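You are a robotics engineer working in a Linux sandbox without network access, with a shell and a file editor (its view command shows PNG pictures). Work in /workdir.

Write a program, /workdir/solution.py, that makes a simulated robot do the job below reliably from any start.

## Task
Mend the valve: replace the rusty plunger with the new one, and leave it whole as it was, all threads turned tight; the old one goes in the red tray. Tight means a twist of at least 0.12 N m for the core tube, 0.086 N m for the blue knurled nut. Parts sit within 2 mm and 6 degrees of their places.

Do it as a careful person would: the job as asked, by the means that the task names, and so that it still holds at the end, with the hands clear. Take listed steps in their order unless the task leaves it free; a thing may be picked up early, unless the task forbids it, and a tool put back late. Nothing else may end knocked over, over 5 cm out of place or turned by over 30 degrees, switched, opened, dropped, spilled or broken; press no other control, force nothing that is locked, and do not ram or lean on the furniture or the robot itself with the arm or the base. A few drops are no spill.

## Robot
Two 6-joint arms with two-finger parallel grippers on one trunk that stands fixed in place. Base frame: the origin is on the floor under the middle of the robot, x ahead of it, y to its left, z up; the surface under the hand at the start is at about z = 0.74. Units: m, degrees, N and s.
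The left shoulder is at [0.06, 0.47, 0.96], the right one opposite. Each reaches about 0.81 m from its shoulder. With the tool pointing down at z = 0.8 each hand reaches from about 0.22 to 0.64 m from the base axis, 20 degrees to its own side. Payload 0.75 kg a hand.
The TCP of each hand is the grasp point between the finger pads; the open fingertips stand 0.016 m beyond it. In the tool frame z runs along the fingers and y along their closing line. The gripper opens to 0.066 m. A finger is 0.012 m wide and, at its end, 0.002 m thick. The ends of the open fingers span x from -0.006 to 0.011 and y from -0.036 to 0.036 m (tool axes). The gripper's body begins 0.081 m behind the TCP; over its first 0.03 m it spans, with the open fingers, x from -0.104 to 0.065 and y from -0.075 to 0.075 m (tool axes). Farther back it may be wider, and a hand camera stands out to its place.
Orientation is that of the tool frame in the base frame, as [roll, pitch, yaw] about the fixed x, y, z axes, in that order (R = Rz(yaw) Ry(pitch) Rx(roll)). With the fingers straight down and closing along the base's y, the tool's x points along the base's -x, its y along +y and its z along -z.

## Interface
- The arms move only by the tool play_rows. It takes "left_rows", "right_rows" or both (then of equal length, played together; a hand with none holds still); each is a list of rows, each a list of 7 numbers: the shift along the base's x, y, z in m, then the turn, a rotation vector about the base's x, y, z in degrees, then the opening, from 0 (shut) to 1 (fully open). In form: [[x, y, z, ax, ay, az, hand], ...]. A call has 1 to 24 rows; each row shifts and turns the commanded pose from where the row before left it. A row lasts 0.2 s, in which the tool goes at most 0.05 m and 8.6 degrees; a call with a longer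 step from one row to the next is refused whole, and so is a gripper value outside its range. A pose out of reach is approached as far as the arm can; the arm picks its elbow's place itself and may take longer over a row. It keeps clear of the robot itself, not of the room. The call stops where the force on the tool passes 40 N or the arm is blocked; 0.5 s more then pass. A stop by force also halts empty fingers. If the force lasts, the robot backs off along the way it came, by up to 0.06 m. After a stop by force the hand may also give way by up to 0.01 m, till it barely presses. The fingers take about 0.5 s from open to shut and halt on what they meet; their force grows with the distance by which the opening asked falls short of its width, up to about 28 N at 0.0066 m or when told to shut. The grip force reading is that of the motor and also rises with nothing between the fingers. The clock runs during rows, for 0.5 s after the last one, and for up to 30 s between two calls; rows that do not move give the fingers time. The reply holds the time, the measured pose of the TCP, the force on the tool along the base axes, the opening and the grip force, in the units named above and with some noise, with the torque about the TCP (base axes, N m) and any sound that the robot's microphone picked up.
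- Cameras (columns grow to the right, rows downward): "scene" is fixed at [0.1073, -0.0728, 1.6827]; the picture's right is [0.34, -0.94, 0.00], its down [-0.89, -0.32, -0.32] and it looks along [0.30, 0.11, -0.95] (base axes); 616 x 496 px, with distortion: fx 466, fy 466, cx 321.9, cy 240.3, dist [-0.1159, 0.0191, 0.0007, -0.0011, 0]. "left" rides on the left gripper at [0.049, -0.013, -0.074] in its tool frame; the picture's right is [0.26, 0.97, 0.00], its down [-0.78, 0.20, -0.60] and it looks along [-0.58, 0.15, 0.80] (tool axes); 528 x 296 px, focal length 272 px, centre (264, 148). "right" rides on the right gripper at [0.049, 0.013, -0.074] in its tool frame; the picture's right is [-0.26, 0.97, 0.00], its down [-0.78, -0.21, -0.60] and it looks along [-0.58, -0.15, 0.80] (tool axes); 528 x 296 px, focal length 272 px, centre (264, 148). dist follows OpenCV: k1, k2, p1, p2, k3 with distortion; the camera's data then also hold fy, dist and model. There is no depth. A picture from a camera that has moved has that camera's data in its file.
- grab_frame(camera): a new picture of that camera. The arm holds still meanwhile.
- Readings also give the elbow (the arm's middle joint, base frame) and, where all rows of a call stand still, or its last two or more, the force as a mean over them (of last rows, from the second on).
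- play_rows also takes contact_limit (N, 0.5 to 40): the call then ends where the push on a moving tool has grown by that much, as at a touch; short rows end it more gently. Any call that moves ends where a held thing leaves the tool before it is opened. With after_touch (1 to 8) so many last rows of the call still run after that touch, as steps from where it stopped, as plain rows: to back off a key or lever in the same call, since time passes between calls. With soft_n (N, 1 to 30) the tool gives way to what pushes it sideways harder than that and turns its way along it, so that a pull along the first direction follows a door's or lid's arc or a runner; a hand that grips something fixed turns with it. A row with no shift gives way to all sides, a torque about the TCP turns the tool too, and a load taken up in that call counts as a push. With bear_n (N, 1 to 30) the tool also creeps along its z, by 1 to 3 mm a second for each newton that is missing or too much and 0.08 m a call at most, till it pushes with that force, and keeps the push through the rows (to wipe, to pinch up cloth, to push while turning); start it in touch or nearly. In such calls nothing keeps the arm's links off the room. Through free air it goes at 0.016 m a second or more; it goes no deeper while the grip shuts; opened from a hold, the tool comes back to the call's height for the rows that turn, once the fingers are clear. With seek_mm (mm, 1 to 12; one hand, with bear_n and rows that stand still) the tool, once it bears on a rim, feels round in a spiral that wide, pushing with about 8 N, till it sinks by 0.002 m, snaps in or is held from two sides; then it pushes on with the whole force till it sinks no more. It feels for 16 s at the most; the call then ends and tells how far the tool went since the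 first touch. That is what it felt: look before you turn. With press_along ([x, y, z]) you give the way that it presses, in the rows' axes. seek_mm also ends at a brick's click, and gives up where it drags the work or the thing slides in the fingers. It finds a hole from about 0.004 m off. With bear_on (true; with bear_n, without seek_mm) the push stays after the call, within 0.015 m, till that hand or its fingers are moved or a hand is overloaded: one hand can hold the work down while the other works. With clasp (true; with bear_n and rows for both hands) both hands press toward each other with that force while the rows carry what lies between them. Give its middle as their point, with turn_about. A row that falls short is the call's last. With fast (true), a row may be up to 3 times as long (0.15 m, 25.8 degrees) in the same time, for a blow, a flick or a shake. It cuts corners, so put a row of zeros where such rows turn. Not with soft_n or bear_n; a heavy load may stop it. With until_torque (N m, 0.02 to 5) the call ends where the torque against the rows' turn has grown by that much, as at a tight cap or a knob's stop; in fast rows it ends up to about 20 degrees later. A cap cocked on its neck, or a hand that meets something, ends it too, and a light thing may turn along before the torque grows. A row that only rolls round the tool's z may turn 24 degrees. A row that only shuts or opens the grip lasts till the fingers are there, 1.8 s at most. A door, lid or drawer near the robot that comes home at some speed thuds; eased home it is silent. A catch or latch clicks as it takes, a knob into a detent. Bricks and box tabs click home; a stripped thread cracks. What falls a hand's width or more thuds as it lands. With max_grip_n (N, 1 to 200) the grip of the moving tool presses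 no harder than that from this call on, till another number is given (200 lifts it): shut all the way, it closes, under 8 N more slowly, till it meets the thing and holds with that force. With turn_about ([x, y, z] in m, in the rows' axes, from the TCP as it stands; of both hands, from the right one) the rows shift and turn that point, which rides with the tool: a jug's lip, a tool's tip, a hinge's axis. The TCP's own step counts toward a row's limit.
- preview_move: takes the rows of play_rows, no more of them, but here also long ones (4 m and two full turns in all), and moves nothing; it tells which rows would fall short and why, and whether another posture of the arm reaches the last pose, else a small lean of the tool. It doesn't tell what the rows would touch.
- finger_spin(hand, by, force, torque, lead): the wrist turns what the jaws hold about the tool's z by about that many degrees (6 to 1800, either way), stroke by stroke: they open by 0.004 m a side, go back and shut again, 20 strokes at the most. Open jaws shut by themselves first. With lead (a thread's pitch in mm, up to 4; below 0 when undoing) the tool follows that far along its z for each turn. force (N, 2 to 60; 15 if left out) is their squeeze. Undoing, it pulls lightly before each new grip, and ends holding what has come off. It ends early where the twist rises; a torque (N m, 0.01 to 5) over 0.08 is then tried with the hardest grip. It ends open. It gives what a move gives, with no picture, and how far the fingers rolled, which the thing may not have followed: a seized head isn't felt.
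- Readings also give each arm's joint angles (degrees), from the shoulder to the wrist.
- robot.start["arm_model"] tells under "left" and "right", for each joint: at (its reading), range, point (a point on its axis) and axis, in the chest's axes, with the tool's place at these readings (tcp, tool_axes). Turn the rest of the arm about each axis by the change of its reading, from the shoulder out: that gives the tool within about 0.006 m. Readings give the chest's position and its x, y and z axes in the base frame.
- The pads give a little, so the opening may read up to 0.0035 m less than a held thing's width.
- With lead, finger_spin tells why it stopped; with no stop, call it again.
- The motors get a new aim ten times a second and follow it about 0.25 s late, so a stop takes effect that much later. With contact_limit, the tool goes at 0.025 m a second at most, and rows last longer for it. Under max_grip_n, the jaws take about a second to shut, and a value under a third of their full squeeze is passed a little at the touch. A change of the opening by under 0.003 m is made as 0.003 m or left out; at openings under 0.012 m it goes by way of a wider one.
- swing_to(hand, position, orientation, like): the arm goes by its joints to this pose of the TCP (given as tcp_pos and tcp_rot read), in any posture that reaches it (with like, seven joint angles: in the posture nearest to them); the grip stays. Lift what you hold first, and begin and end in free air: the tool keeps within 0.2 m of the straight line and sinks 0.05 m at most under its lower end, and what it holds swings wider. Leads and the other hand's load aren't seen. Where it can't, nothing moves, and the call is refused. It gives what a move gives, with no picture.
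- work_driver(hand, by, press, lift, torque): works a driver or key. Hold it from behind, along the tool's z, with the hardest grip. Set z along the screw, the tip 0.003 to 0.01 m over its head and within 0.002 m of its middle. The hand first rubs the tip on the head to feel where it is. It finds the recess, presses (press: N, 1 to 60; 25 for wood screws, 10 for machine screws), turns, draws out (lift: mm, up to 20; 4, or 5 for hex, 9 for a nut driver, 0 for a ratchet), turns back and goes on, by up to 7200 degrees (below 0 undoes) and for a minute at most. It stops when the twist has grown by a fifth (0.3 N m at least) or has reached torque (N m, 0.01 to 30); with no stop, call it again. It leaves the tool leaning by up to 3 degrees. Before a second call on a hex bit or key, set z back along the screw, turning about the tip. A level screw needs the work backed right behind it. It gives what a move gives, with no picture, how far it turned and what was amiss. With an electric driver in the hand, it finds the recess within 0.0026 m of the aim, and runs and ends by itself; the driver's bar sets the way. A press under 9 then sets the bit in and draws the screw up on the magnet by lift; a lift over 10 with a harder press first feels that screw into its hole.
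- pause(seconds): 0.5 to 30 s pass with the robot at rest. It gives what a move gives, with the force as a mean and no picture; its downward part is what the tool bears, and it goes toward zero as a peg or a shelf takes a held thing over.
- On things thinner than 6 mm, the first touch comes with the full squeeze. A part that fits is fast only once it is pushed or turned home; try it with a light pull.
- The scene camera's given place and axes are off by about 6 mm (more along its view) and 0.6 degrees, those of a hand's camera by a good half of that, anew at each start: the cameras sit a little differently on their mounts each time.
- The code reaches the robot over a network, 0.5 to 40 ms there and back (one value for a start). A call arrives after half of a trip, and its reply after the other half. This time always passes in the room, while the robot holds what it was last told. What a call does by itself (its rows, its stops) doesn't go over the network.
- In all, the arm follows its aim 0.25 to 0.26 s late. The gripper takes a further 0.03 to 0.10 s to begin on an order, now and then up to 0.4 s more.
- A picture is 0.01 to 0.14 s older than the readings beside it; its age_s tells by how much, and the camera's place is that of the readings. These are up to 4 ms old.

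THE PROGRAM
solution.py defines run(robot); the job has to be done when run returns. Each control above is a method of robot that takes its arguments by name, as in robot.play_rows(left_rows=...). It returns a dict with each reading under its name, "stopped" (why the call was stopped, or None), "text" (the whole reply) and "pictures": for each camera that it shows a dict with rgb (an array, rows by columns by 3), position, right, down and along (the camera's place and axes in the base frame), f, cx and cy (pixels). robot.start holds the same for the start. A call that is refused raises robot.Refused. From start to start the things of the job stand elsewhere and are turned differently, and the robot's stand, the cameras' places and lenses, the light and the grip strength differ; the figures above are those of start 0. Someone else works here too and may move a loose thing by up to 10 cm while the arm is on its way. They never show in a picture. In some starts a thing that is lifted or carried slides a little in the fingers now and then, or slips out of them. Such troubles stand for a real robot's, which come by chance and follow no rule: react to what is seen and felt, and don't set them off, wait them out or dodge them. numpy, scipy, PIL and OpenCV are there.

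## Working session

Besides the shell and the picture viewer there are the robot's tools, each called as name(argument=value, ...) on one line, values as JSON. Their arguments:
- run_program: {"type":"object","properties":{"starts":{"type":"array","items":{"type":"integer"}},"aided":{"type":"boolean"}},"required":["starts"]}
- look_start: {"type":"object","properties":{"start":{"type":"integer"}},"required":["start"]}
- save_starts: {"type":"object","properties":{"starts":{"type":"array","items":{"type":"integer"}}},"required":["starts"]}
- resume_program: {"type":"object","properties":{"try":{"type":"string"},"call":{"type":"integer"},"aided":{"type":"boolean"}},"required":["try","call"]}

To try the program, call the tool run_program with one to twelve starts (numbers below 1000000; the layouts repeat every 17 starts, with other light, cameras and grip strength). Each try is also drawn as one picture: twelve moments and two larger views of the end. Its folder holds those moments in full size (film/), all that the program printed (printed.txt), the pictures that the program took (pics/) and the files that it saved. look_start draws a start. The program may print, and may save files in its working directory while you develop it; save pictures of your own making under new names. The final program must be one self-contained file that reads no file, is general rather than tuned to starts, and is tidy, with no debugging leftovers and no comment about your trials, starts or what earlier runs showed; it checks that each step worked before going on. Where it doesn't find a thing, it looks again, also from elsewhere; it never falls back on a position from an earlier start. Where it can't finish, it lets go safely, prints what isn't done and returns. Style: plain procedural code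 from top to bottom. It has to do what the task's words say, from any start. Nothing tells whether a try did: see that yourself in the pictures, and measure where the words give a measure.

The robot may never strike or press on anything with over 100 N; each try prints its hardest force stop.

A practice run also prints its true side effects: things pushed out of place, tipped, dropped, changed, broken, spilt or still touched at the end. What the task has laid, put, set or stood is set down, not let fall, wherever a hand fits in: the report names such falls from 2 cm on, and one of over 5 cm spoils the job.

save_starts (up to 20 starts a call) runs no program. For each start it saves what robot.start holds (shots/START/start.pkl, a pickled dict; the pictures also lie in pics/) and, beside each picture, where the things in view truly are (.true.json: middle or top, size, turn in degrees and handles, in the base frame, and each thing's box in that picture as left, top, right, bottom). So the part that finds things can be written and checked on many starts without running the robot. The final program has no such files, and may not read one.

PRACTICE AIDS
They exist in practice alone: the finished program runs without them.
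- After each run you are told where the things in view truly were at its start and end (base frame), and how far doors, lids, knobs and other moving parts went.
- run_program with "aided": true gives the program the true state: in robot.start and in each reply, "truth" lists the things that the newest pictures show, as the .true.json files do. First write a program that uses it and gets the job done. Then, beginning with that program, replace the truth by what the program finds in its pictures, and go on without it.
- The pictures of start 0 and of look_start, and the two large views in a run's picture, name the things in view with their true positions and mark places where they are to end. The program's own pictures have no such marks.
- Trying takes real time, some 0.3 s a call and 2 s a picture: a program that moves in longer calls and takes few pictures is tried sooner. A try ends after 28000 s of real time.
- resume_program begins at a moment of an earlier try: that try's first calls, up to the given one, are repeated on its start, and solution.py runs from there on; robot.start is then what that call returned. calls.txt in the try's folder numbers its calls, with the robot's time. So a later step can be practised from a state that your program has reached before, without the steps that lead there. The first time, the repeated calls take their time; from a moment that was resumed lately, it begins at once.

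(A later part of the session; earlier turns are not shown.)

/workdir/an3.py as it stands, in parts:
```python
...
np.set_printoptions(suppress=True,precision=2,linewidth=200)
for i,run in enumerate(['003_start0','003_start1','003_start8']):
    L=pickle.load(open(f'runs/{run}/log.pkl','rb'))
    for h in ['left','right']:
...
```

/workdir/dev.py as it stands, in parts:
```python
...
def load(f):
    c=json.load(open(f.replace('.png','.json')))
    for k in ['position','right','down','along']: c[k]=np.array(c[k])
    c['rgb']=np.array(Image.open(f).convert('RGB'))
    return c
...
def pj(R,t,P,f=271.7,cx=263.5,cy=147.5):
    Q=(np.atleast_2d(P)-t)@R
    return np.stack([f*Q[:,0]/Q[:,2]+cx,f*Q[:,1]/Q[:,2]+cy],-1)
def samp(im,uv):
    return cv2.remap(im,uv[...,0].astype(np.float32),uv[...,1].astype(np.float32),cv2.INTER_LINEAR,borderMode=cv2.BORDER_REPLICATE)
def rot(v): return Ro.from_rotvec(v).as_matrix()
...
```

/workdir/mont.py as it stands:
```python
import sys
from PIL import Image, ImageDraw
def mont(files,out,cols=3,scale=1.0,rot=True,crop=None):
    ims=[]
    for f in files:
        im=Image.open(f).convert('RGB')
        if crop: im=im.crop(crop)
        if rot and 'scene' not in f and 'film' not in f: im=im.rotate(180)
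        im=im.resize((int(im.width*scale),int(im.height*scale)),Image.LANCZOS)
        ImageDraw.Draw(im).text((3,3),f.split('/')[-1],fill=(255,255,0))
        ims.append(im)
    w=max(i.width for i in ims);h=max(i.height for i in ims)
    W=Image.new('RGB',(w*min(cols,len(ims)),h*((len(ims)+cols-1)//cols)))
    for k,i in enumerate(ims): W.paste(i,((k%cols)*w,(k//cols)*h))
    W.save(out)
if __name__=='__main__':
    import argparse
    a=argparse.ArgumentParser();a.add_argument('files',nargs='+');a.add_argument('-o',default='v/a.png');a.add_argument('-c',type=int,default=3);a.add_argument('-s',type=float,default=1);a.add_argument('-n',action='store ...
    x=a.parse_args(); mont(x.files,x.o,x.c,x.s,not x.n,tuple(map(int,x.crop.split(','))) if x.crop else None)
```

```bash
cd /workdir; cat > solution.py <<'E'
import numpy as np, pickle, os, time
from scipy.spatial.transform import Rotation as Ro
def run(robot):
    st={'r':robot.start}; log=[]
    def pose(h):
        r=st['r']; return np.array(r[h+'_tcp_pos']), Ro.from_euler('xyz',r[h+'_tcp_rot'],degrees=True).as_matrix()
    def go(h,p,R,op=1.0):
        p0,R0=pose(h)
        d=np.array(p)-p0; w=Ro.from_matrix(R@R0.T).as_rotvec(degrees=True)
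        n=int(max(1,np.ceil(np.linalg.norm(d)/0.03),np.ceil(np.linalg.norm(w)/7)))
        rows=[list(d/n)+list(w/n)+[op]]*n
        while rows:
            st['r']=robot.play_rows(**{h+'_rows':rows[:24]}); rows=rows[24:]
    def snap(h):
        r=robot.grab_frame(camera=h)
        log.append(dict(h=h,pic=r['pictures'][h],r={k:v for k,v in st['r'].items() if k not in('pictures','truth')}))
    D=np.diag([-1.,1,-1])
    def ori(yaw=0,pitch=0,roll=0): return Ro.from_euler('xyz',[roll,pitch,yaw],degrees=True).as_matrix()@D
    for h,p in [('left',[0.3,0.33,0.86]),('right',[0.28,-0.15,0.86])]:
        go(h,np.add(p,[0,0,0.12]),ori(0,10))
        go(h,p,ori(0,10))
        for op in [1,0.66,0.33,0.15,0]:
            st['r']=robot.play_rows(**{h+'_rows':[[0,0,0,0,0,0,op]]}); snap(h)
            print(h,op,st['r'][h+'_opening'],st['r'][h+'_grip_force'])
        go(h,np.add(p,[0,0,0.14]),ori(0,0),0.3)
    go('left',[0.38,0.06,0.93],ori(0,0),0.3)
    go('right',[0.38,-0.08,0.93],ori(90,-35),1)
    snap('right')
    go('left',[0.38,0.06,0.93],ori(-90,0),0.3)
    snap('right')
    pickle.dump(dict(log=log,start={k:v for k,v in robot.start.items()}),open('log.pkl','wb'))
E
```

```text
(no output)
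```

run_program(starts=[8])

```text
start 8: the program ran to its end; ended at 27 s after 31 calls; force stops 0; side effects: none; picture: runs/004_start8/film.png
truly, at the start (base frame, m): new plunger middle [0.434, 0.077, 0.763], turned 122.0 degrees; black coil middle [0.375, 0.151, 0.834], turned -90.0 degrees; core tube middle [0.375, 0.155, 0.83], turned -90.0 degrees; blue knurled nut middle [0.375, 0.155, 0.86], turned -90.0 degrees; reject tray top [0.465, -0.035, 0.744], turned -90.0 degrees; plunger holder middle [0.345, -0.035, 0.75], turned -90.0 degrees; red tray middle [0.465, -0.035, 0.752], turned -90.0 degrees; valve leaflet middle [0.707, 0.204, 0.873], turned -89.0 degrees; red lead middle [0.283, -0.311, 0.745]; blue lead middle [0.313, -0.323, 0.746]
truly, at the end (base frame, m): new plunger middle [0.434, 0.077, 0.763], turned 122.0 degrees; black coil middle [0.375, 0.151, 0.834], turned -90.0 degrees; core tube middle [0.375, 0.155, 0.83], turned -90.0 degrees; blue knurled nut middle [0.375, 0.155, 0.86], turned -90.0 degrees; reject tray top [0.465, -0.035, 0.744], turned -90.0 degrees; plunger holder middle [0.345, -0.035, 0.75], turned -90.0 degrees; red tray middle [0.465, -0.035, 0.752], turned -90.0 degrees; red lead middle [0.283, -0.311, 0.745]; blue lead middle [0.313, -0.323, 0.746]; blue plug middle [0.336, -0.373, 0.747], turned -90.0 degrees; valve leaflet middle [0.707, 0.204, 0.873], turned -89.0 degrees; red plug middle [0.336, -0.419, 0.747], turned -90.0 degrees
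left 1 0.066 0.0
left 0.66 0.044 0.0
left 0.33 0.022 0.1
left 0.15 0.01 0.1
left 0 0.0 20.2
right 1 0.066 0.1
right 0.66 0.044 0.0
right 0.33 0.022 0.0
right 0.15 0.01 0.1
right 0 0.0 20.5
```

```bash
cd /workdir; python3 mont.py $(ls runs/004_start8/pics/*_left.png | sed -n '2p;4p;6p') $(ls runs/004_start8/pics/*_right.png | sed -n '2p;7p;8p') -s 1.2
```

```text
(no output)
```

View /workdir/v/a.png

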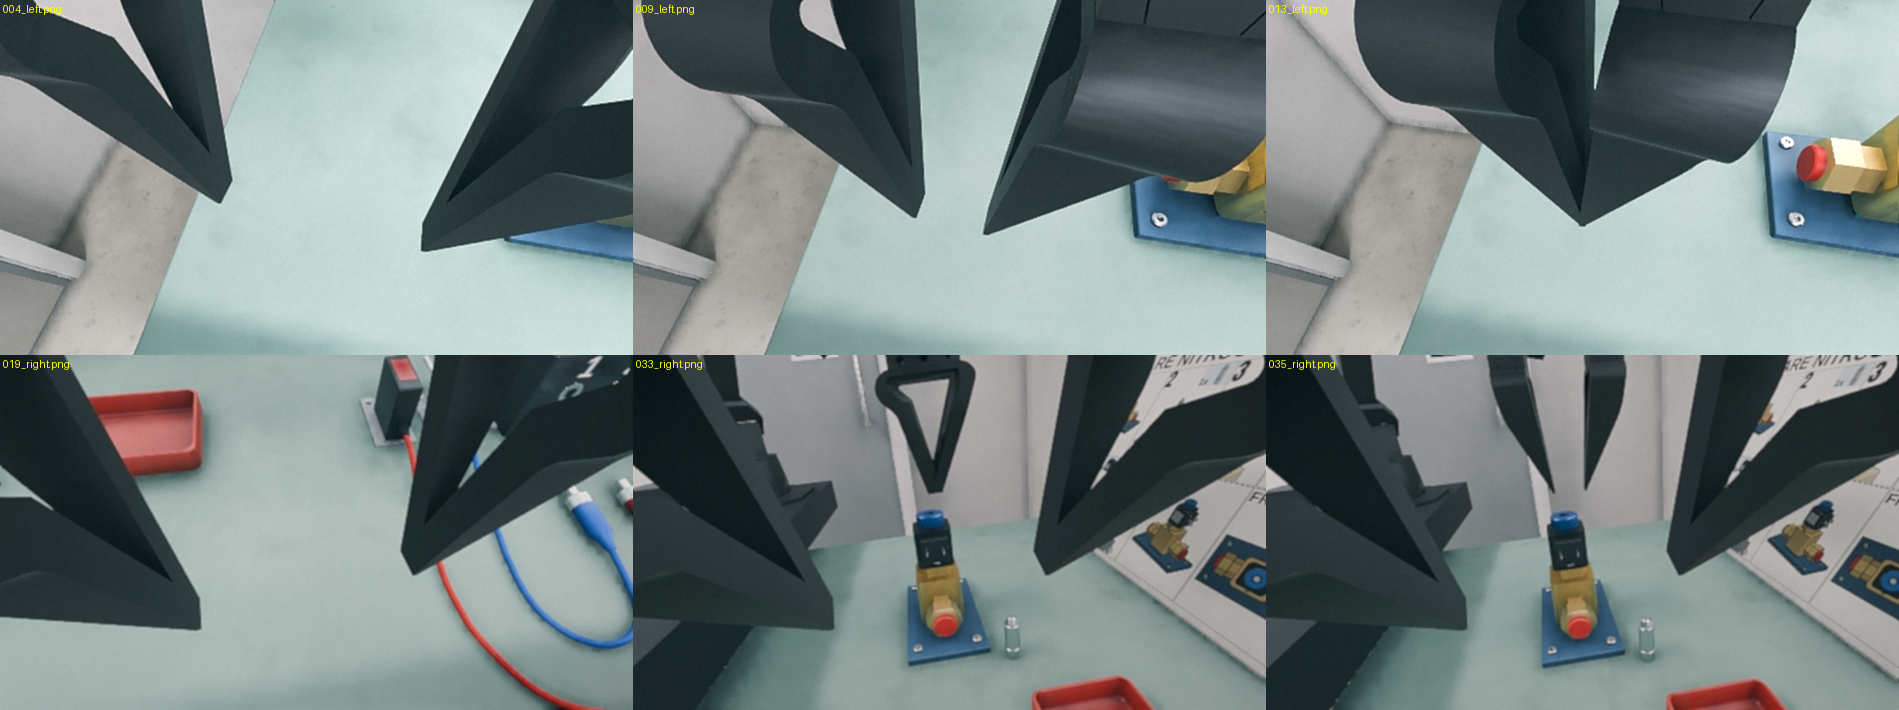

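```bash
cd /workdir; cat > fing.py <<'E'
from dev import *
import pickle
from scipy.optimize import least_squares
np.set_printoptions(suppress=True,precision=2,linewidth=200)
CR={'left':np.array([[0.2555,0.9668,0],[-0.7758,0.2050,-0.5967],[-0.5769,0.1525,0.8025]]).T}
CR['right']=CR['left']*np.array([[-1,1,1],[1,-1,-1],[-1,1,1]])
CT={'left':np.array([0.0484,-0.0129,-0.0734]),'right':np.array([0.0484,0.0129,-0.0734])}
# finger lines (for finger at +y; y measured outward from the inner face): each line two points
def lines(s):
    # s: tip far x, tip near x, far slope, far y0, far yslope, near slope, near y0, near yslope
    zt=0.016
    far=lambda d:np.stack([s[0]-s[2]*d,s[3]+s[4]*d,zt-d],-1)
    near=lambda d:np.stack([s[1]+s[5]*d,s[6]+s[7]*d,zt-d],-1)
    return far,near
def model(s,op):
    far,near=lines(s); P=[];T=[]
    for sg in(1,-1):
        d=np.linspace(0.003,0.035,14); w=np.linspace(0.25,0.75,6)[:,None]
        dn=np.linspace(0.002,0.022,14)
        a=np.array([s[0],0,0.016]);b=np.array([s[1],0,0.016])
        p=np.r_[far(d),a+(b-a)*w,near(dn)]; t=np.r_[far(d-1e-3)-far(d),np.tile(b-a,(6,1)),near(dn+1e-3)-near(dn)]
        p=(p+[0,op/2,0])*[1,sg,1]; t=t*[1,sg,1]*sg
        P.append(p);T.append(t/np.linalg.norm(t,axis=1,keepdims=True))
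    return np.concatenate(P),np.concatenate(T)
def normals(R,t,P,T):
    uv=pj(R,t,P); tt=pj(R,t,P+T*1e-4)-uv; tt/=np.linalg.norm(tt,axis=1,keepdims=True); return uv,np.stack([-tt[:,1],tt[:,0]],1)
def measure(g,uv,nn,rng):
    o=np.arange(-rng-3,rng+3.1,0.25); pr=samp(g,uv[:,None]+nn[:,None]*o[None,:,None])
    d=(pr[:,15:-9]-pr[:,9:-15]); oo=o[12:-12]; d=d*(pr[:,:-24]<85)*(pr[:,24:]>85); j=d.argmax(1)
    w=np.clip(d-0.5*d.max(1,keepdims=True),0,None)*(abs(oo[None]-oo[j][:,None])<2)
    return uv+nn*((w*oo).sum(1)/np.maximum(w.sum(1),1e-6))[:,None], d.max(1)>12
if __name__=='__main__':
    data=[]
    L=pickle.load(open('runs/004_start8/log.pkl','rb'))['log']
    for k in [0,1,5,6]: data.append((('8',L[k]['h']),L[k]['r'][L[k]['h']+'_opening'],L[k]['pic']['rgb']))
    for run in ['003_start0','003_start1']:
        L=pickle.load(open(f'runs/{run}/log.pkl','rb'))['log']
        for h in['left','right']: data.append(((run[-1],h),0.066,np.percentile([e['pic']['rgb'] for e in L if e['h']==h][-12:],70,axis=0)))
    keys=sorted(set(d[0] for d in data)); s=np.array([-0.005,0.005,0.33,0,0,0.33,0.001,0.2])
    X={k:np.zeros(6) for k in keys}; X['8','left'][3:]=[0.009,0,-0.005]
    def cam(k,y): return CR[k[1]]@rot(y[:3]),CT[k[1]]+y[3:]
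    for rng in [25,25,15,10,6,4,2,2]:
        M=[]
        for k,op,rgb in data:
            P,T=model(s,op); uv,nn=normals(*cam(k,X[k]),P,T); g=rgb.astype(np.float32).mean(2)
            M.append((*measure(g,uv,nn,rng),nn))
        def res(x):
            r=[];ss=x[:8]
            for (k,op,rgb),(q,ok,nn) in zip(data,M):
                y=x[8+6*keys.index(k):][:6]; r.append(((pj(*cam(k,y),model(ss,op)[0])-q)*nn).sum(1)[ok])
            Y=x[8:].reshape(-1,6)
            return np.r_[np.concatenate(r),Y[:,:3].ravel()/0.005*0.5,Y[:,3:].ravel()/0.005*0.2,(ss[0]+ss[1])*1e4,ss[3]*1e4,ss[4]*100,(ss[6]-0.001)*300,(ss[5]-ss[2])*10]
        o=least_squares(res,np.r_[s,np.concatenate([X[k] for k in keys])],loss='cauchy',f_scale=rng/4,x_scale='jac'); x=o.x
        s=x[:8]; X={k:x[8+6*i:14+6*i] for i,k in enumerate(keys)}
        print(rng,np.median(abs(o.fun)),len(o.fun))
    print((s*1000).tolist())
    for k in keys: print(k,np.degrees(X[k][:3]),X[k][3:]*1000)
    tiles=[]
    for k,op,rgb in [data[i] for i in (0,1,2,4)]:
        v=cv2.resize(rgb.astype(np.uint8),None,fx=2,fy=2,interpolation=cv2.INTER_CUBIC)
        for p in pj(*cam(k,X[k]),model(s,op)[0]): cv2.circle(v,(int(p[0]*2+.5),int(p[1]*2+.5)),1,(255,255,0),-1)
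        tiles.append(v[100:550,100:950])
    Image.fromarray(np.vstack([np.hstack(tiles[:2]),np.hstack(tiles[2:])])).save('v/a.png')
E
python3 fing.py
```

```text
25 0.16067381408942671 89
25 0.7568404090712377 343
15 0.33381489761138344 279
10 0.30090793303968955 397
6 0.135837951339983 502
4 0.11553760769104449 516
2 0.09573199479812453 520
2 0.10138226171363898 540
[5.041787442119017, -5.041692187693368, -199.7718824569085, 0.012187284176208742, 450.8867245603498, -350.3355905112167, -0.15659831465102655, 95.20731359672746]
('0', 'left') [-0.08  0.09 -0.29] [-2.25 -0.24  1.73]
('0', 'right') [-0.02 -0.06 -0.05] [-9.61 -3.41  5.45]
('1', 'left') [ 0.12  0.25 -0.27] [-1.05  0.2  -1.37]
('1', 'right') [ 0.08 -0.1  -0.01] [-1.27  0.09 -0.66]
('8', 'left') [-0.09 -0.17 -0.12] [ 4.3   0.28 -3.48]
('8', 'right') [ 3.31 -0.51  0.36] [-6.77 -3.6  -3.7 ]
```

View /workdir/v/a.png

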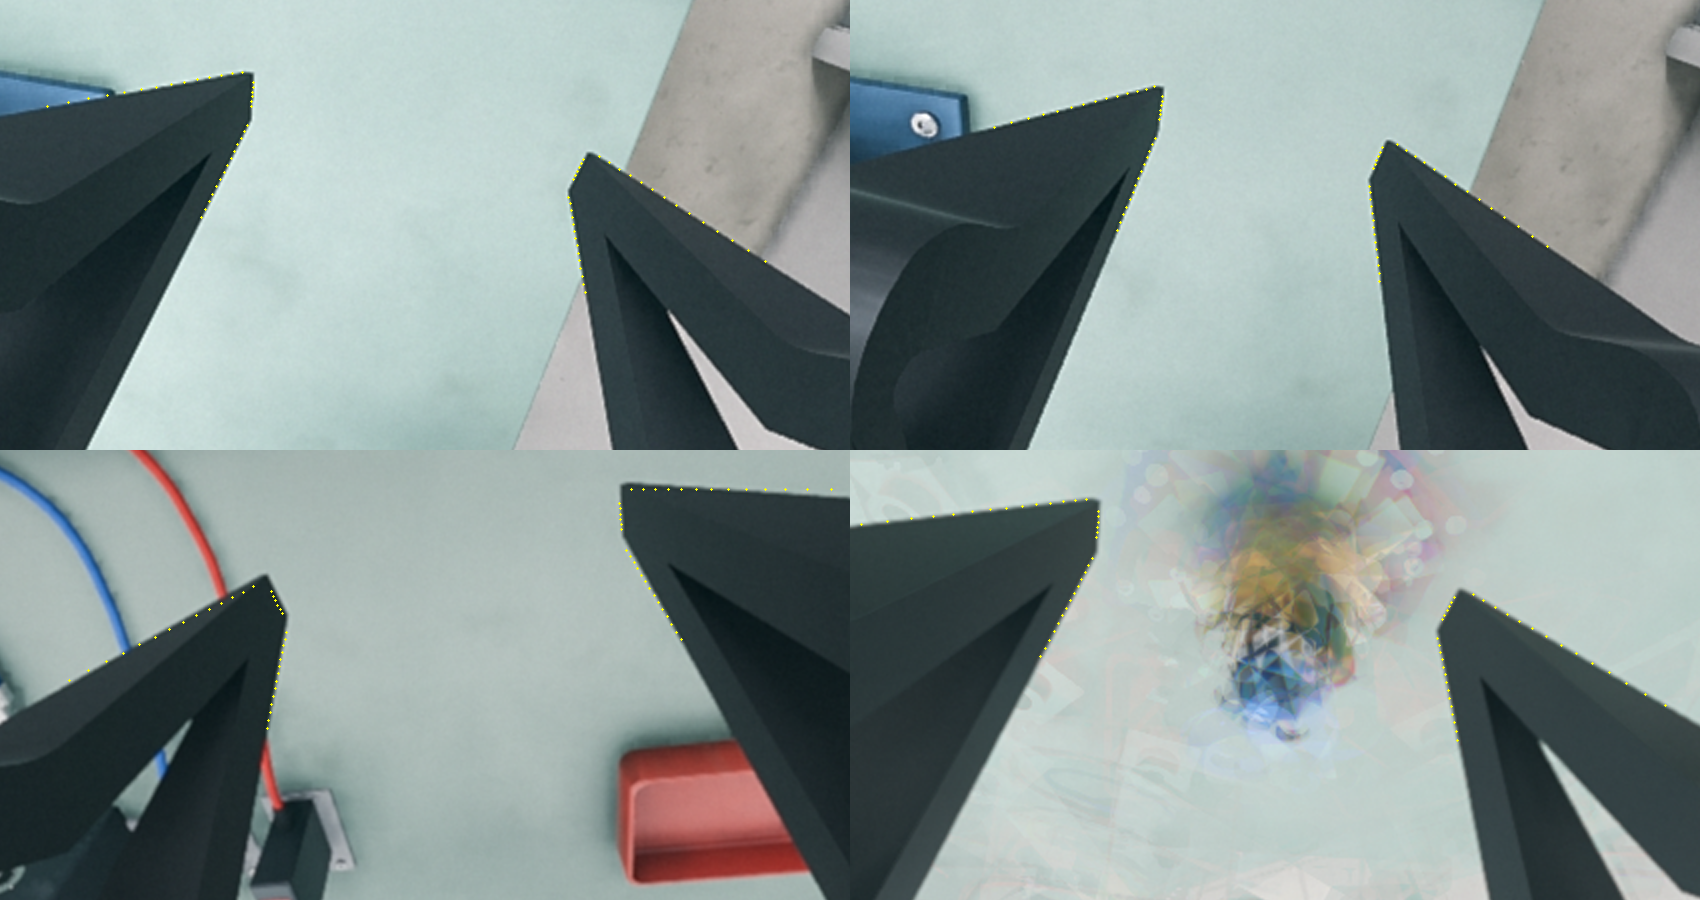

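```bash
mkdir -p /workdir/src; cd /workdir; cat > src/10_geometry.py <<'E'
"""Mend the solenoid valve: strip it, bin the rusty plunger, fit the new one and rebuild it.

Lengths are in m and angles in radians unless a name says otherwise. A pose is a 4 x 4 matrix.
"""
from types import SimpleNamespace

import cv2
import numpy as np
from scipy.optimize import least_squares
from scipy.spatial import ConvexHull
from scipy.spatial.transform import Rotation

MM = 0.001
DEG = np.pi / 180
X, Y, Z = np.eye(3)


# ---------------------------------------------------------------- poses

def unit(v):
    return v / np.maximum(np.linalg.norm(v, axis=-1, keepdims=True), 1e-12)


def pose(position=(0, 0, 0), turn=(0, 0, 0)):
    """The pose at a position, turned by a rotation vector or matrix."""
    result = np.eye(4)
    result[:3, :3] = turn if np.ndim(turn) == 2 else cv2.Rodrigues(np.array(turn, float))[0]
    result[:3, 3] = position
    return result


def inverse(frame):
    return pose(-frame[:3, :3].T @ frame[:3, 3], frame[:3, :3].T)


def place(frame, points):
    return np.asarray(points) @ frame[:3, :3].T + frame[:3, 3]


def nudged(frame, step):
    """The frame shifted by step[:3] and turned about its own origin by step[3:], in outer axes."""
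    return pose(frame[:3, 3] + step[:3], pose(turn=step[3:])[:3, :3] @ frame[:3, :3])


def shifted(frame, shift):
    return pose(frame[:3, 3] + shift, frame[:3, :3])


def step_between(start, end):
    """The step that nudges one pose into another."""
    turn = Rotation.from_matrix(end[:3, :3] @ start[:3, :3].T).as_rotvec()
    return np.r_[end[:3, 3] - start[:3, 3], turn]


def heading(vector):
    return np.arctan2(vector[1], vector[0])


def level(angle):
    return np.array([np.cos(angle), np.sin(angle), 0.0])


def wrapped(angle):
    return (angle + np.pi) % (2 * np.pi) - np.pi


# ---------------------------------------------------------------- solids

def polygon(across, sides=32):
    """A regular outline, given by its width across the flats; with many sides, a circle."""
    angles = (np.arange(sides) + 0.5) * 2 * np.pi / sides
    return np.c_[np.cos(angles), np.sin(angles)] * across / 2 / np.cos(np.pi / sides)


def rectangle(length, width, radius=0.0):
    corners = np.array([[1, 1], [-1, 1], [-1, -1], [1, -1]]) * [length / 2 - radius, width / 2 - radius]
    if not radius:
        return corners
    angles = (np.arange(4)[:, None] + np.linspace(0, 1, 6)) * np.pi / 2
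    return (corners[:, None] + radius * np.stack([np.cos(angles), np.sin(angles)], -1)).reshape(-1, 2)


def hull(points):
    """A convex solid that can hide things but has no edges to be fitted."""
    planes = np.unique(ConvexHull(points).equations.round(7), axis=0)
    return SimpleNamespace(corners=np.array(points), planes=planes)


def prism(outline, bottom, top, frame=np.eye(4), bore=None, rims=(0, 1)):
    """A convex outline drawn out along z, in mm, with the rim of a bore on its ends."""
    outline, ends = np.array(outline) * MM, np.array([bottom, top]) * MM
    solid = hull(place(frame, [[*corner, z] for corner in outline for z in ends]))
    solid.outline, solid.ends, solid.frame, solid.rims = outline, ends, frame, rims
    solid.bore = None if bore is None else polygon(bore * MM)
    return solid


def moved(solids, frame):
    """The solids, as things that hide others, at a pose."""
    back = inverse(frame)
    return [SimpleNamespace(corners=place(frame, solid.corners), planes=solid.planes @ back) for solid in solids]


def hidden(points, eye, solids, margin):
    """Which points lie behind one of the solids, each grown by the margin."""
    covered = np.zeros(len(points), bool)
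    for solid in solids:
        start = solid.planes[:, :3] @ eye + solid.planes[:, 3] - margin
        slope = (points - eye) @ solid.planes[:, :3].T
        crossing = -start / np.where(abs(slope) < 1e-12, 1e-12, slope)
        enter = np.where(slope < 0, crossing, 0).max(1)
        leave = np.where(slope >= 0, crossing, 1).min(1)
        covered |= enter < np.minimum(leave, 1)
    return covered


def rim_samples(outline, spacing):
    """Points along an outline, with its direction and the number of the side at each."""
    sides = np.roll(outline, -1, 0) - outline
    lengths = np.linalg.norm(sides, axis=1)
    count = max(8, int(lengths.sum() / spacing))
    along = (np.arange(count) + 0.5) * lengths.sum() / count
    side = np.searchsorted(np.cumsum(lengths), along)
    part = (along - np.cumsum(lengths)[side]) / lengths[side] + 1
    return outline[side] + sides[side] * part[:, None], unit(sides)[side], side


def prism_edges(solid, eye, spacing):
    """Points and directions of the edges that a prism turns to the eye."""
    eye = place(inverse(solid.frame), eye)
    sides = unit(np.roll(solid.outline, -1, 0) - solid.outline)
    facing = ((eye[:2] - solid.outline) * np.c_[sides[:, 1], -sides[:, 0]]).sum(1) > 0
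    points, directions = [np.zeros((0, 3))], [np.zeros((0, 3))]
    for end in solid.rims:
        z = solid.ends[end]
        face_seen = (eye[2] > z) == bool(end)
        rim, tangent, side = rim_samples(solid.outline, spacing)
        rims = [(rim[facing[side] | face_seen], tangent[facing[side] | face_seen])]
        if face_seen and solid.bore is not None:
            rims.append(rim_samples(solid.bore, spacing)[:2])
        for rim, tangent in rims:
            points.append(np.c_[rim, np.full(len(rim), z)])
            directions.append(np.c_[tangent, np.zeros(len(rim))])
    sharp = (sides * np.roll(sides, 1, 0)).sum(1) < 0.8
    before = np.roll(facing, 1)
    count = max(1, int(np.ptp(solid.ends) / spacing))
    heights = solid.ends[0] + (np.arange(count) + 0.5) * np.ptp(solid.ends) / count
    for corner in solid.outline[(facing != before) | (sharp & facing)]:
        points.append(np.c_[np.tile(corner, (count, 1)), heights])
        directions.append(np.tile(Z, (count, 1)))
    return place(solid.frame, np.concatenate(points)), np.concatenate(directions) @ solid.frame[:3, :3].T


E
cat > src/20_vision.py <<'E'
# ---------------------------------------------------------------- fitting solids to pictures

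def project(view, points):
    """Pixel positions of points; those behind the camera land far outside the picture."""
    local = place(inverse(view.camera), points)
    flat = local[..., :2] / np.maximum(local[..., 2:], 1e-3)
    return flat * view.focal + view.centre


def sight_lines(view, pixels):
    flat = (np.asarray(pixels, float) - view.centre) / view.focal
    return unit(np.concatenate([flat, np.ones_like(flat[..., :1])], -1) @ view.camera[:3, :3].T)


def on_plane(view, pixels, height):
    """Where the sight lines of pixels meet a level plane."""
    lines, eye = sight_lines(view, pixels), view.camera[:3, 3]
    return eye + lines * (height - eye[2]) / np.minimum(lines[..., 2:], -1e-3)


def in_picture(view, pixels, border=3):
    size = np.array(view.image.shape[1::-1])
    return np.all((pixels >= border) & (pixels <= size - 1 - border), axis=-1)


def sample(image, pixels):
    """The image at a two-dimensional array of pixel positions."""
    return cv2.remap(image, pixels.astype(np.float32), None, cv2.INTER_LINEAR, borderMode=cv2.BORDER_REPLICATE)


def visible_edges(view, solids, frame, spacing_px=4):
    """Edge points of a model that show in a view: in the model's frame, as pixels, and their pixel normals."""
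    eye = place(inverse(frame), view.camera[:3, 3])
    spacing = spacing_px * np.linalg.norm(eye - solids[0].corners.mean(0)) / view.focal
    edges = [prism_edges(solid, eye, spacing) for solid in solids if hasattr(solid, "outline")]
    points, directions = (np.concatenate(part) for part in zip(*edges))
    pixels = project(view, place(frame, points))
    tangent = unit(project(view, place(frame, points + 1e-4 * directions)) - pixels)
    seen = in_picture(view, pixels) & ~hidden(points, eye, solids, -0.2 * MM)
    seen &= ~hidden(place(frame, points), view.camera[:3, 3], view.blockers, 0.4 * MM)
    return points[seen], pixels[seen], np.c_[-tangent[:, 1], tangent[:, 0]][seen]


def edge_peaks(view, pixels, normals, reach):
    """Offsets and strengths (0 to 1) of the colour edges that cross each normal."""
    offsets = np.arange(-reach - 1.5, reach + 1.6, 0.5)
    lines = pixels[:, None] + normals[:, None] * offsets[:, None]
    aside = np.c_[normals[:, 1], -normals[:, 0]][:, None]
    profile = sum(sample(view.image, lines + k * aside) for k in (-1, 0, 1)) / 3
    slope = np.linalg.norm(profile[:, 3:] - profile[:, :-3], axis=2)
    left, middle, right = slope[:, :-2], slope[:, 1:-1], slope[:, 2:]
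    fine = 0.25 * (left - right) / np.minimum(left - 2 * middle + right, -1e-6)
    strength = np.where((middle > left) & (middle >= right), middle ** 2 / (middle ** 2 + EDGE_STEP ** 2), 0)
    return offsets[2:-3] + 0.25 + np.clip(fine, -0.5, 0.5), strength


def pixel_rates(view, points, normals, origin):
    """How each point's pixel moves along its normal with a step of the model about its origin."""
    local = place(inverse(view.camera), points)
    rate = np.c_[normals, -(normals * local[:, :2]).sum(1) / local[:, 2]] * view.focal / local[:, 2:]
    rate = rate @ view.camera[:3, :3].T
    return np.c_[rate, np.cross(points - origin, rate)]


def fit(views, solids, frame, spread, reach=4.0):
    """Draw a model onto the edges in the views, from a first pose that may be off by the spread (six numbers).

    Gives the pose, the share of the edges that were found, and the information matrix of the pose.
    """
    first, prior = frame, np.diag(1 / np.square(spread))
    for width in np.geomspace(reach, 0.7, 7):
        information, pull, found = np.zeros((6, 6)), np.zeros(6), [np.zeros(0)]
        for view in views:
            points, pixels, normals = visible_edges(view, solids, frame)
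            if len(points) < 4:
                continue
            offsets, strength = edge_peaks(view, pixels, normals, 2.5 * width)
            weights = strength * np.exp(-0.5 * (offsets / width) ** 2)
            total = weights.sum(1)
            trust = total / (total + 0.25) / (1 + width ** 2)
            rates = pixel_rates(view, place(frame, points), normals, frame[:3, 3])
            information += (rates.T * trust) @ rates
            pull += rates.T @ (trust * (weights * offsets).sum(1) / np.maximum(total, 1e-9))
            found.append(weights.max(1))
        frame = nudged(frame, 1.3 * np.linalg.solve(information + prior, pull - prior @ step_between(first, frame)))
    found = np.concatenate(found)
    return SimpleNamespace(pose=frame, score=found.sum() / max(len(found), 20), information=information,
                           count=len(found))


def edge_maps(view):
    """For eight directions, how strongly the picture has an edge across that direction near each pixel."""
    if view.maps is None:
        smooth = cv2.GaussianBlur(view.image, (0, 0), 0.8)
        across, down = (cv2.Sobel(smooth, -1, *order) / 4 for order in ((1, 0), (0, 1)))
        slopes = [np.linalg.norm(across * np.cos(a) + down * np.sin(a), axis=2) for a in np.arange(8) * np.pi / 8]
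        maps = [np.maximum(slopes[k] - 1.5 * slopes[(k + 4) % 8], 0) for k in range(8)]
        view.maps = np.array([cv2.GaussianBlur(m ** 2 / (m ** 2 + EDGE_STEP ** 2), (0, 0), 1.2) for m in maps],
                             np.float32)
    return view.maps


def best_shift(view, solids, frame, reach):
    """Slide a model's edges over the picture: the best score, and the pixel shift that gives it."""
    _, pixels, normals = visible_edges(view, solids, frame)
    maps = np.pad(edge_maps(view), ((0, 0), (reach, reach), (reach, reach)))
    bins = np.round(np.arctan2(normals[:, 1], normals[:, 0]) / (np.pi / 8)).astype(int) % 8
    size = 2 * reach + 1
    total = np.zeros((size, size))
    for k, (column, row) in zip(bins, np.round(pixels).astype(int)):
        total += maps[k, row:row + size, column:column + size]
    row, column = np.unravel_index(total.argmax(), total.shape)
    return total.max() / max(len(pixels), 20), np.array([column, row]) - reach


def search(view, solids, frames, reach, slide_level=False):
    """Each of the poses, slid across the view to where it suits best: (score, pose) pairs, the best first."""
    results = []
    for frame in frames:
        score, shift = best_shift(view, solids, frame, reach)
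        middle = place(frame, solids[0].corners.mean(0))
        pixel, eye = project(view, middle) + shift, view.camera[:3, 3]
        if slide_level:
            there = on_plane(view, pixel, middle[2])
        else:
            there = eye + sight_lines(view, pixel) * np.linalg.norm(middle - eye)
        results.append((score, shifted(frame, there - middle)))
    return sorted(results, key=lambda result: -result[0])


E
cat > src/15_models.py <<'E'
# ---------------------------------------------------------------- the parts, each with its origin under its axis

EDGE_STEP = 14.0


def along_pipe(side):
    return pose([0, 0, 31 * MM], Y * side * np.pi / 2)


BODY = ([prism(rectangle(56, 46, 7), 8, 56), prism(rectangle(140, 80), 0, 8)]
        + [prism(polygon(9), 8, 10.5, pose([x * MM, y * MM, 0]), rims=[1]) for x in (-59, 59) for y in (-29, 29)])
NUT = [prism(polygon(28), 0, 13, bore=11)]
COIL = [prism(rectangle(38, 38, 6), 0, 39)]

E
cat > dv.py <<'E'
import glob, pickle, sys, numpy as np, cv2
from PIL import Image
exec(compile(''.join(open(f).read() for f in sorted(glob.glob('/workdir/src/[0-8]*.py'))),'lib','exec'))
np.set_printoptions(suppress=True,precision=2,linewidth=200)
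def draw(view,items,scale=3,crop=None,color=(255,255,0),auto=None):
    v=cv2.resize(np.clip(view.image,0,255).astype(np.uint8),None,fx=scale,fy=scale,interpolation=cv2.INTER_CUBIC); allp=[]
    for solids,frame in items:
        _,px,_=visible_edges(view,solids,frame,3); allp.append(px)
        for p in px: cv2.circle(v,(int((p[0]+.5)*scale),int((p[1]+.5)*scale)),1 if scale>2.5 else 0,color,-1)
    if auto:
        c=np.concatenate(allp); c=(c.min(0)+c.max(0))/2 if len(c) else np.array([264,148]); 
        v=np.pad(v,((auto[1],auto[1]),(auto[0],auto[0]),(0,0))); x=int(c[0]*scale+auto[0]/2); y=int(c[1]*scale+auto[1]/2); v=v[y:y+auto[1],x:x+auto[0]]
    if crop: v=v[int(crop[1]*scale):int(crop[3]*scale),int(crop[0]*scale):int(crop[2]*scale)]
    return np.ascontiguousarray(v[::-1,::-1])
def tile(T,cols=3,out='/workdir/v/a.png'):
    T=list(T)
    while len(T)%cols: T.append(np.zeros_like(T[0]))
    Image.fromarray(np.vstack([np.hstack(T[i:i+cols]) for i in range(0,len(T),cols)])).save(out)
def tune(make,params,cases,steps=(1,0.5,0.25,0.12),refit=None,keys=None):
    """coordinate search on shape params; cases: list of [view,frame]"""
    def score(p):
        S=make(**p); t=0;n=0
        for view,frame in cases:
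            _,px,nn=visible_edges(view,S,frame)
            if len(px)<2: continue
            o,s=edge_peaks(view,px,nn,3); t+=((s*np.exp(-0.5*(o/1.0)**2)).max(1)-0.35).sum(); n+=len(px)
        return t
    p=dict(params); best=score(p)
    for st in steps:
        for k in (keys or p):
            for sg in (1,-1):
                while True:
                    q=dict(p); q[k]+=sg*st; s=score(q)
                    if s>best: best,p=s,q
                    else: break
        if refit: refit(make(**p)); best=score(p)
    return {k:round(v,2) for k,v in p.items()}
E
cat > t1.py <<'E'
from dv import *
out=pickle.load(open('ba0.pkl','rb'))
cases=[]
for (run,k),o in out.items():
    if o['ok'].sum()>=85 and o['sok'].sum()>=2 and o['rms']<0.26 and k>=11:
        v=SimpleNamespace(camera=pose(o['t'],o['R']),focal=271.7,centre=np.array([263.5,147.5]),image=o['e']['pic']['rgb'].astype(np.float32),blockers=[],maps=None)
        cases.append([v,pose(o['V'],-Z*np.pi/2)])
print(len(cases))
def make(bl=56,bw=46,br=7,bt=56,pz=31,h1=26,l1=45,h2=30,l2=62,cd=22,cl=68,sd=9,sz=10.5,cw=38,cr=6,c0=74,c1=113,nd=28,nb=11,n1=126):
    S=[prism(rectangle(bl,bw,br),8,bt),prism(rectangle(140,80),0,8)]+[prism(polygon(sd),8,sz,pose([x*MM,y*MM,0]),rims=[1]) for x in (-59,59) for y in (-29,29)]
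    for s in(1,-1):
        F=pose([0,0,pz*MM],Y*s*np.pi/2)
        S+=[prism(polygon(h1,6),bl/2,l1,F),prism(polygon(h2,6),l1,l2,F),prism(polygon(cd),l2,cl,F)]
    return S+[prism(rectangle(cw,cw,cr),c0,c1),prism(polygon(nd),c1,n1,bore=nb)]
pickle.dump(cases,open('cases.pkl','wb'))
tile([draw(v,[(make(),f)],3,auto=(640,640)) for v,f in cases[::len(cases)//3][:3]])
E
python3 t1.py
```

```text
25
```

View /workdir/v/a.png

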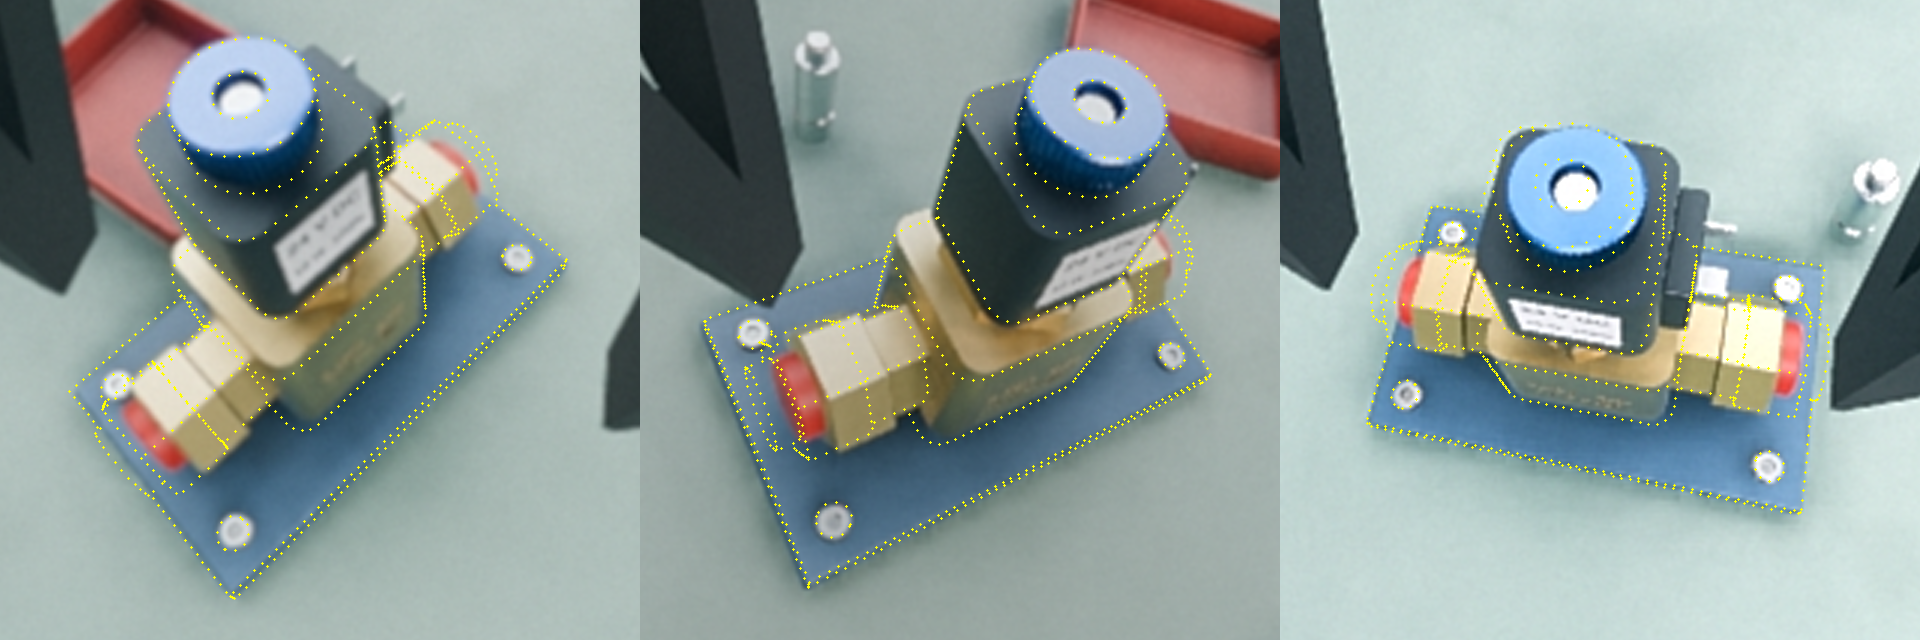

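```bash
cd /workdir; cat > t1.py <<'E'
from dv import *
cases=pickle.load(open('cases.pkl','rb'))
def make(bl,bw,br,bt,pz,h1,l1,l15,h2,l2,cd,cl,sd,sz,cw,cr,c0,c1,nd,nb,n1,sx,sy,k1,kw,k0,kt,pt):
    S=[prism(rectangle(bl,bw,br),pt,bt),prism(rectangle(140,80),0,pt)]+[prism(polygon(sd),8,sz,pose([x*MM,y*MM,0]),rims=[1]) for x in (-sx,sx) for y in (-sy,sy)]
    for s in(1,-1):
        F=pose([0,0,pz*MM],Y*s*np.pi/2)
        S+=[prism(polygon(h1,6),bl/2,l1,F),prism(polygon(h2,6),l15,l2,F),prism(polygon(cd),l2,cl,F)]
    return S+[prism(rectangle(cw,cw,cr),c0,c1),prism(rectangle(k1-19,kw)+[(k1+19)/2,0],k0,kt),prism(polygon(nd),c1,n1,bore=nb)]
p=dict(bl=50,bw=44,br=7,bt=61,pz=31,h1=26,l1=38,l15=39,h2=30,l2=54,cd=22,cl=60,sd=9,sz=10.5,cw=38,cr=6,c0=74,c1=113,nd=28,nb=10,n1=126,sx=59,sy=29,k1=27,kw=26,k0=80,kt=106,pt=8)
def refit(S):
    for c in cases: c[1]=fit([c[0]],S,c[1],[.003]*3+[.02]*3,2).pose
p=tune(make,p,cases[::2],steps=(1,1,0.5,0.25),refit=refit); print(p)
tile([draw(v,[(make(**p),f)],3,auto=(640,640)) for v,f in cases[::len(cases)//3][:3]])
E
time python3 t1.py
```

```text
{'bl': 50.25, 'bw': 46.5, 'br': 6, 'bt': 62, 'pz': 30.5, 'h1': 26.5, 'l1': 37, 'l15': 38.25, 'h2': 30.75, 'l2': 53.75, 'cd': 22, 'cl': 59.75, 'sd': 8.5, 'sz': 10.75, 'cw': 39, 'cr': 7.25, 'c0': 74, 'c1': 113, 'nd': 28, 'nb': 10.5, 'n1': 126, 'sx': 58.5, 'sy': 29.25, 'k1': 26.25, 'kw': 25.5, 'k0': 81.75, 'kt': 108.5, 'pt': 7}
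real	0m26.418s
user	0m25.729s
sys	0m0.872s
```

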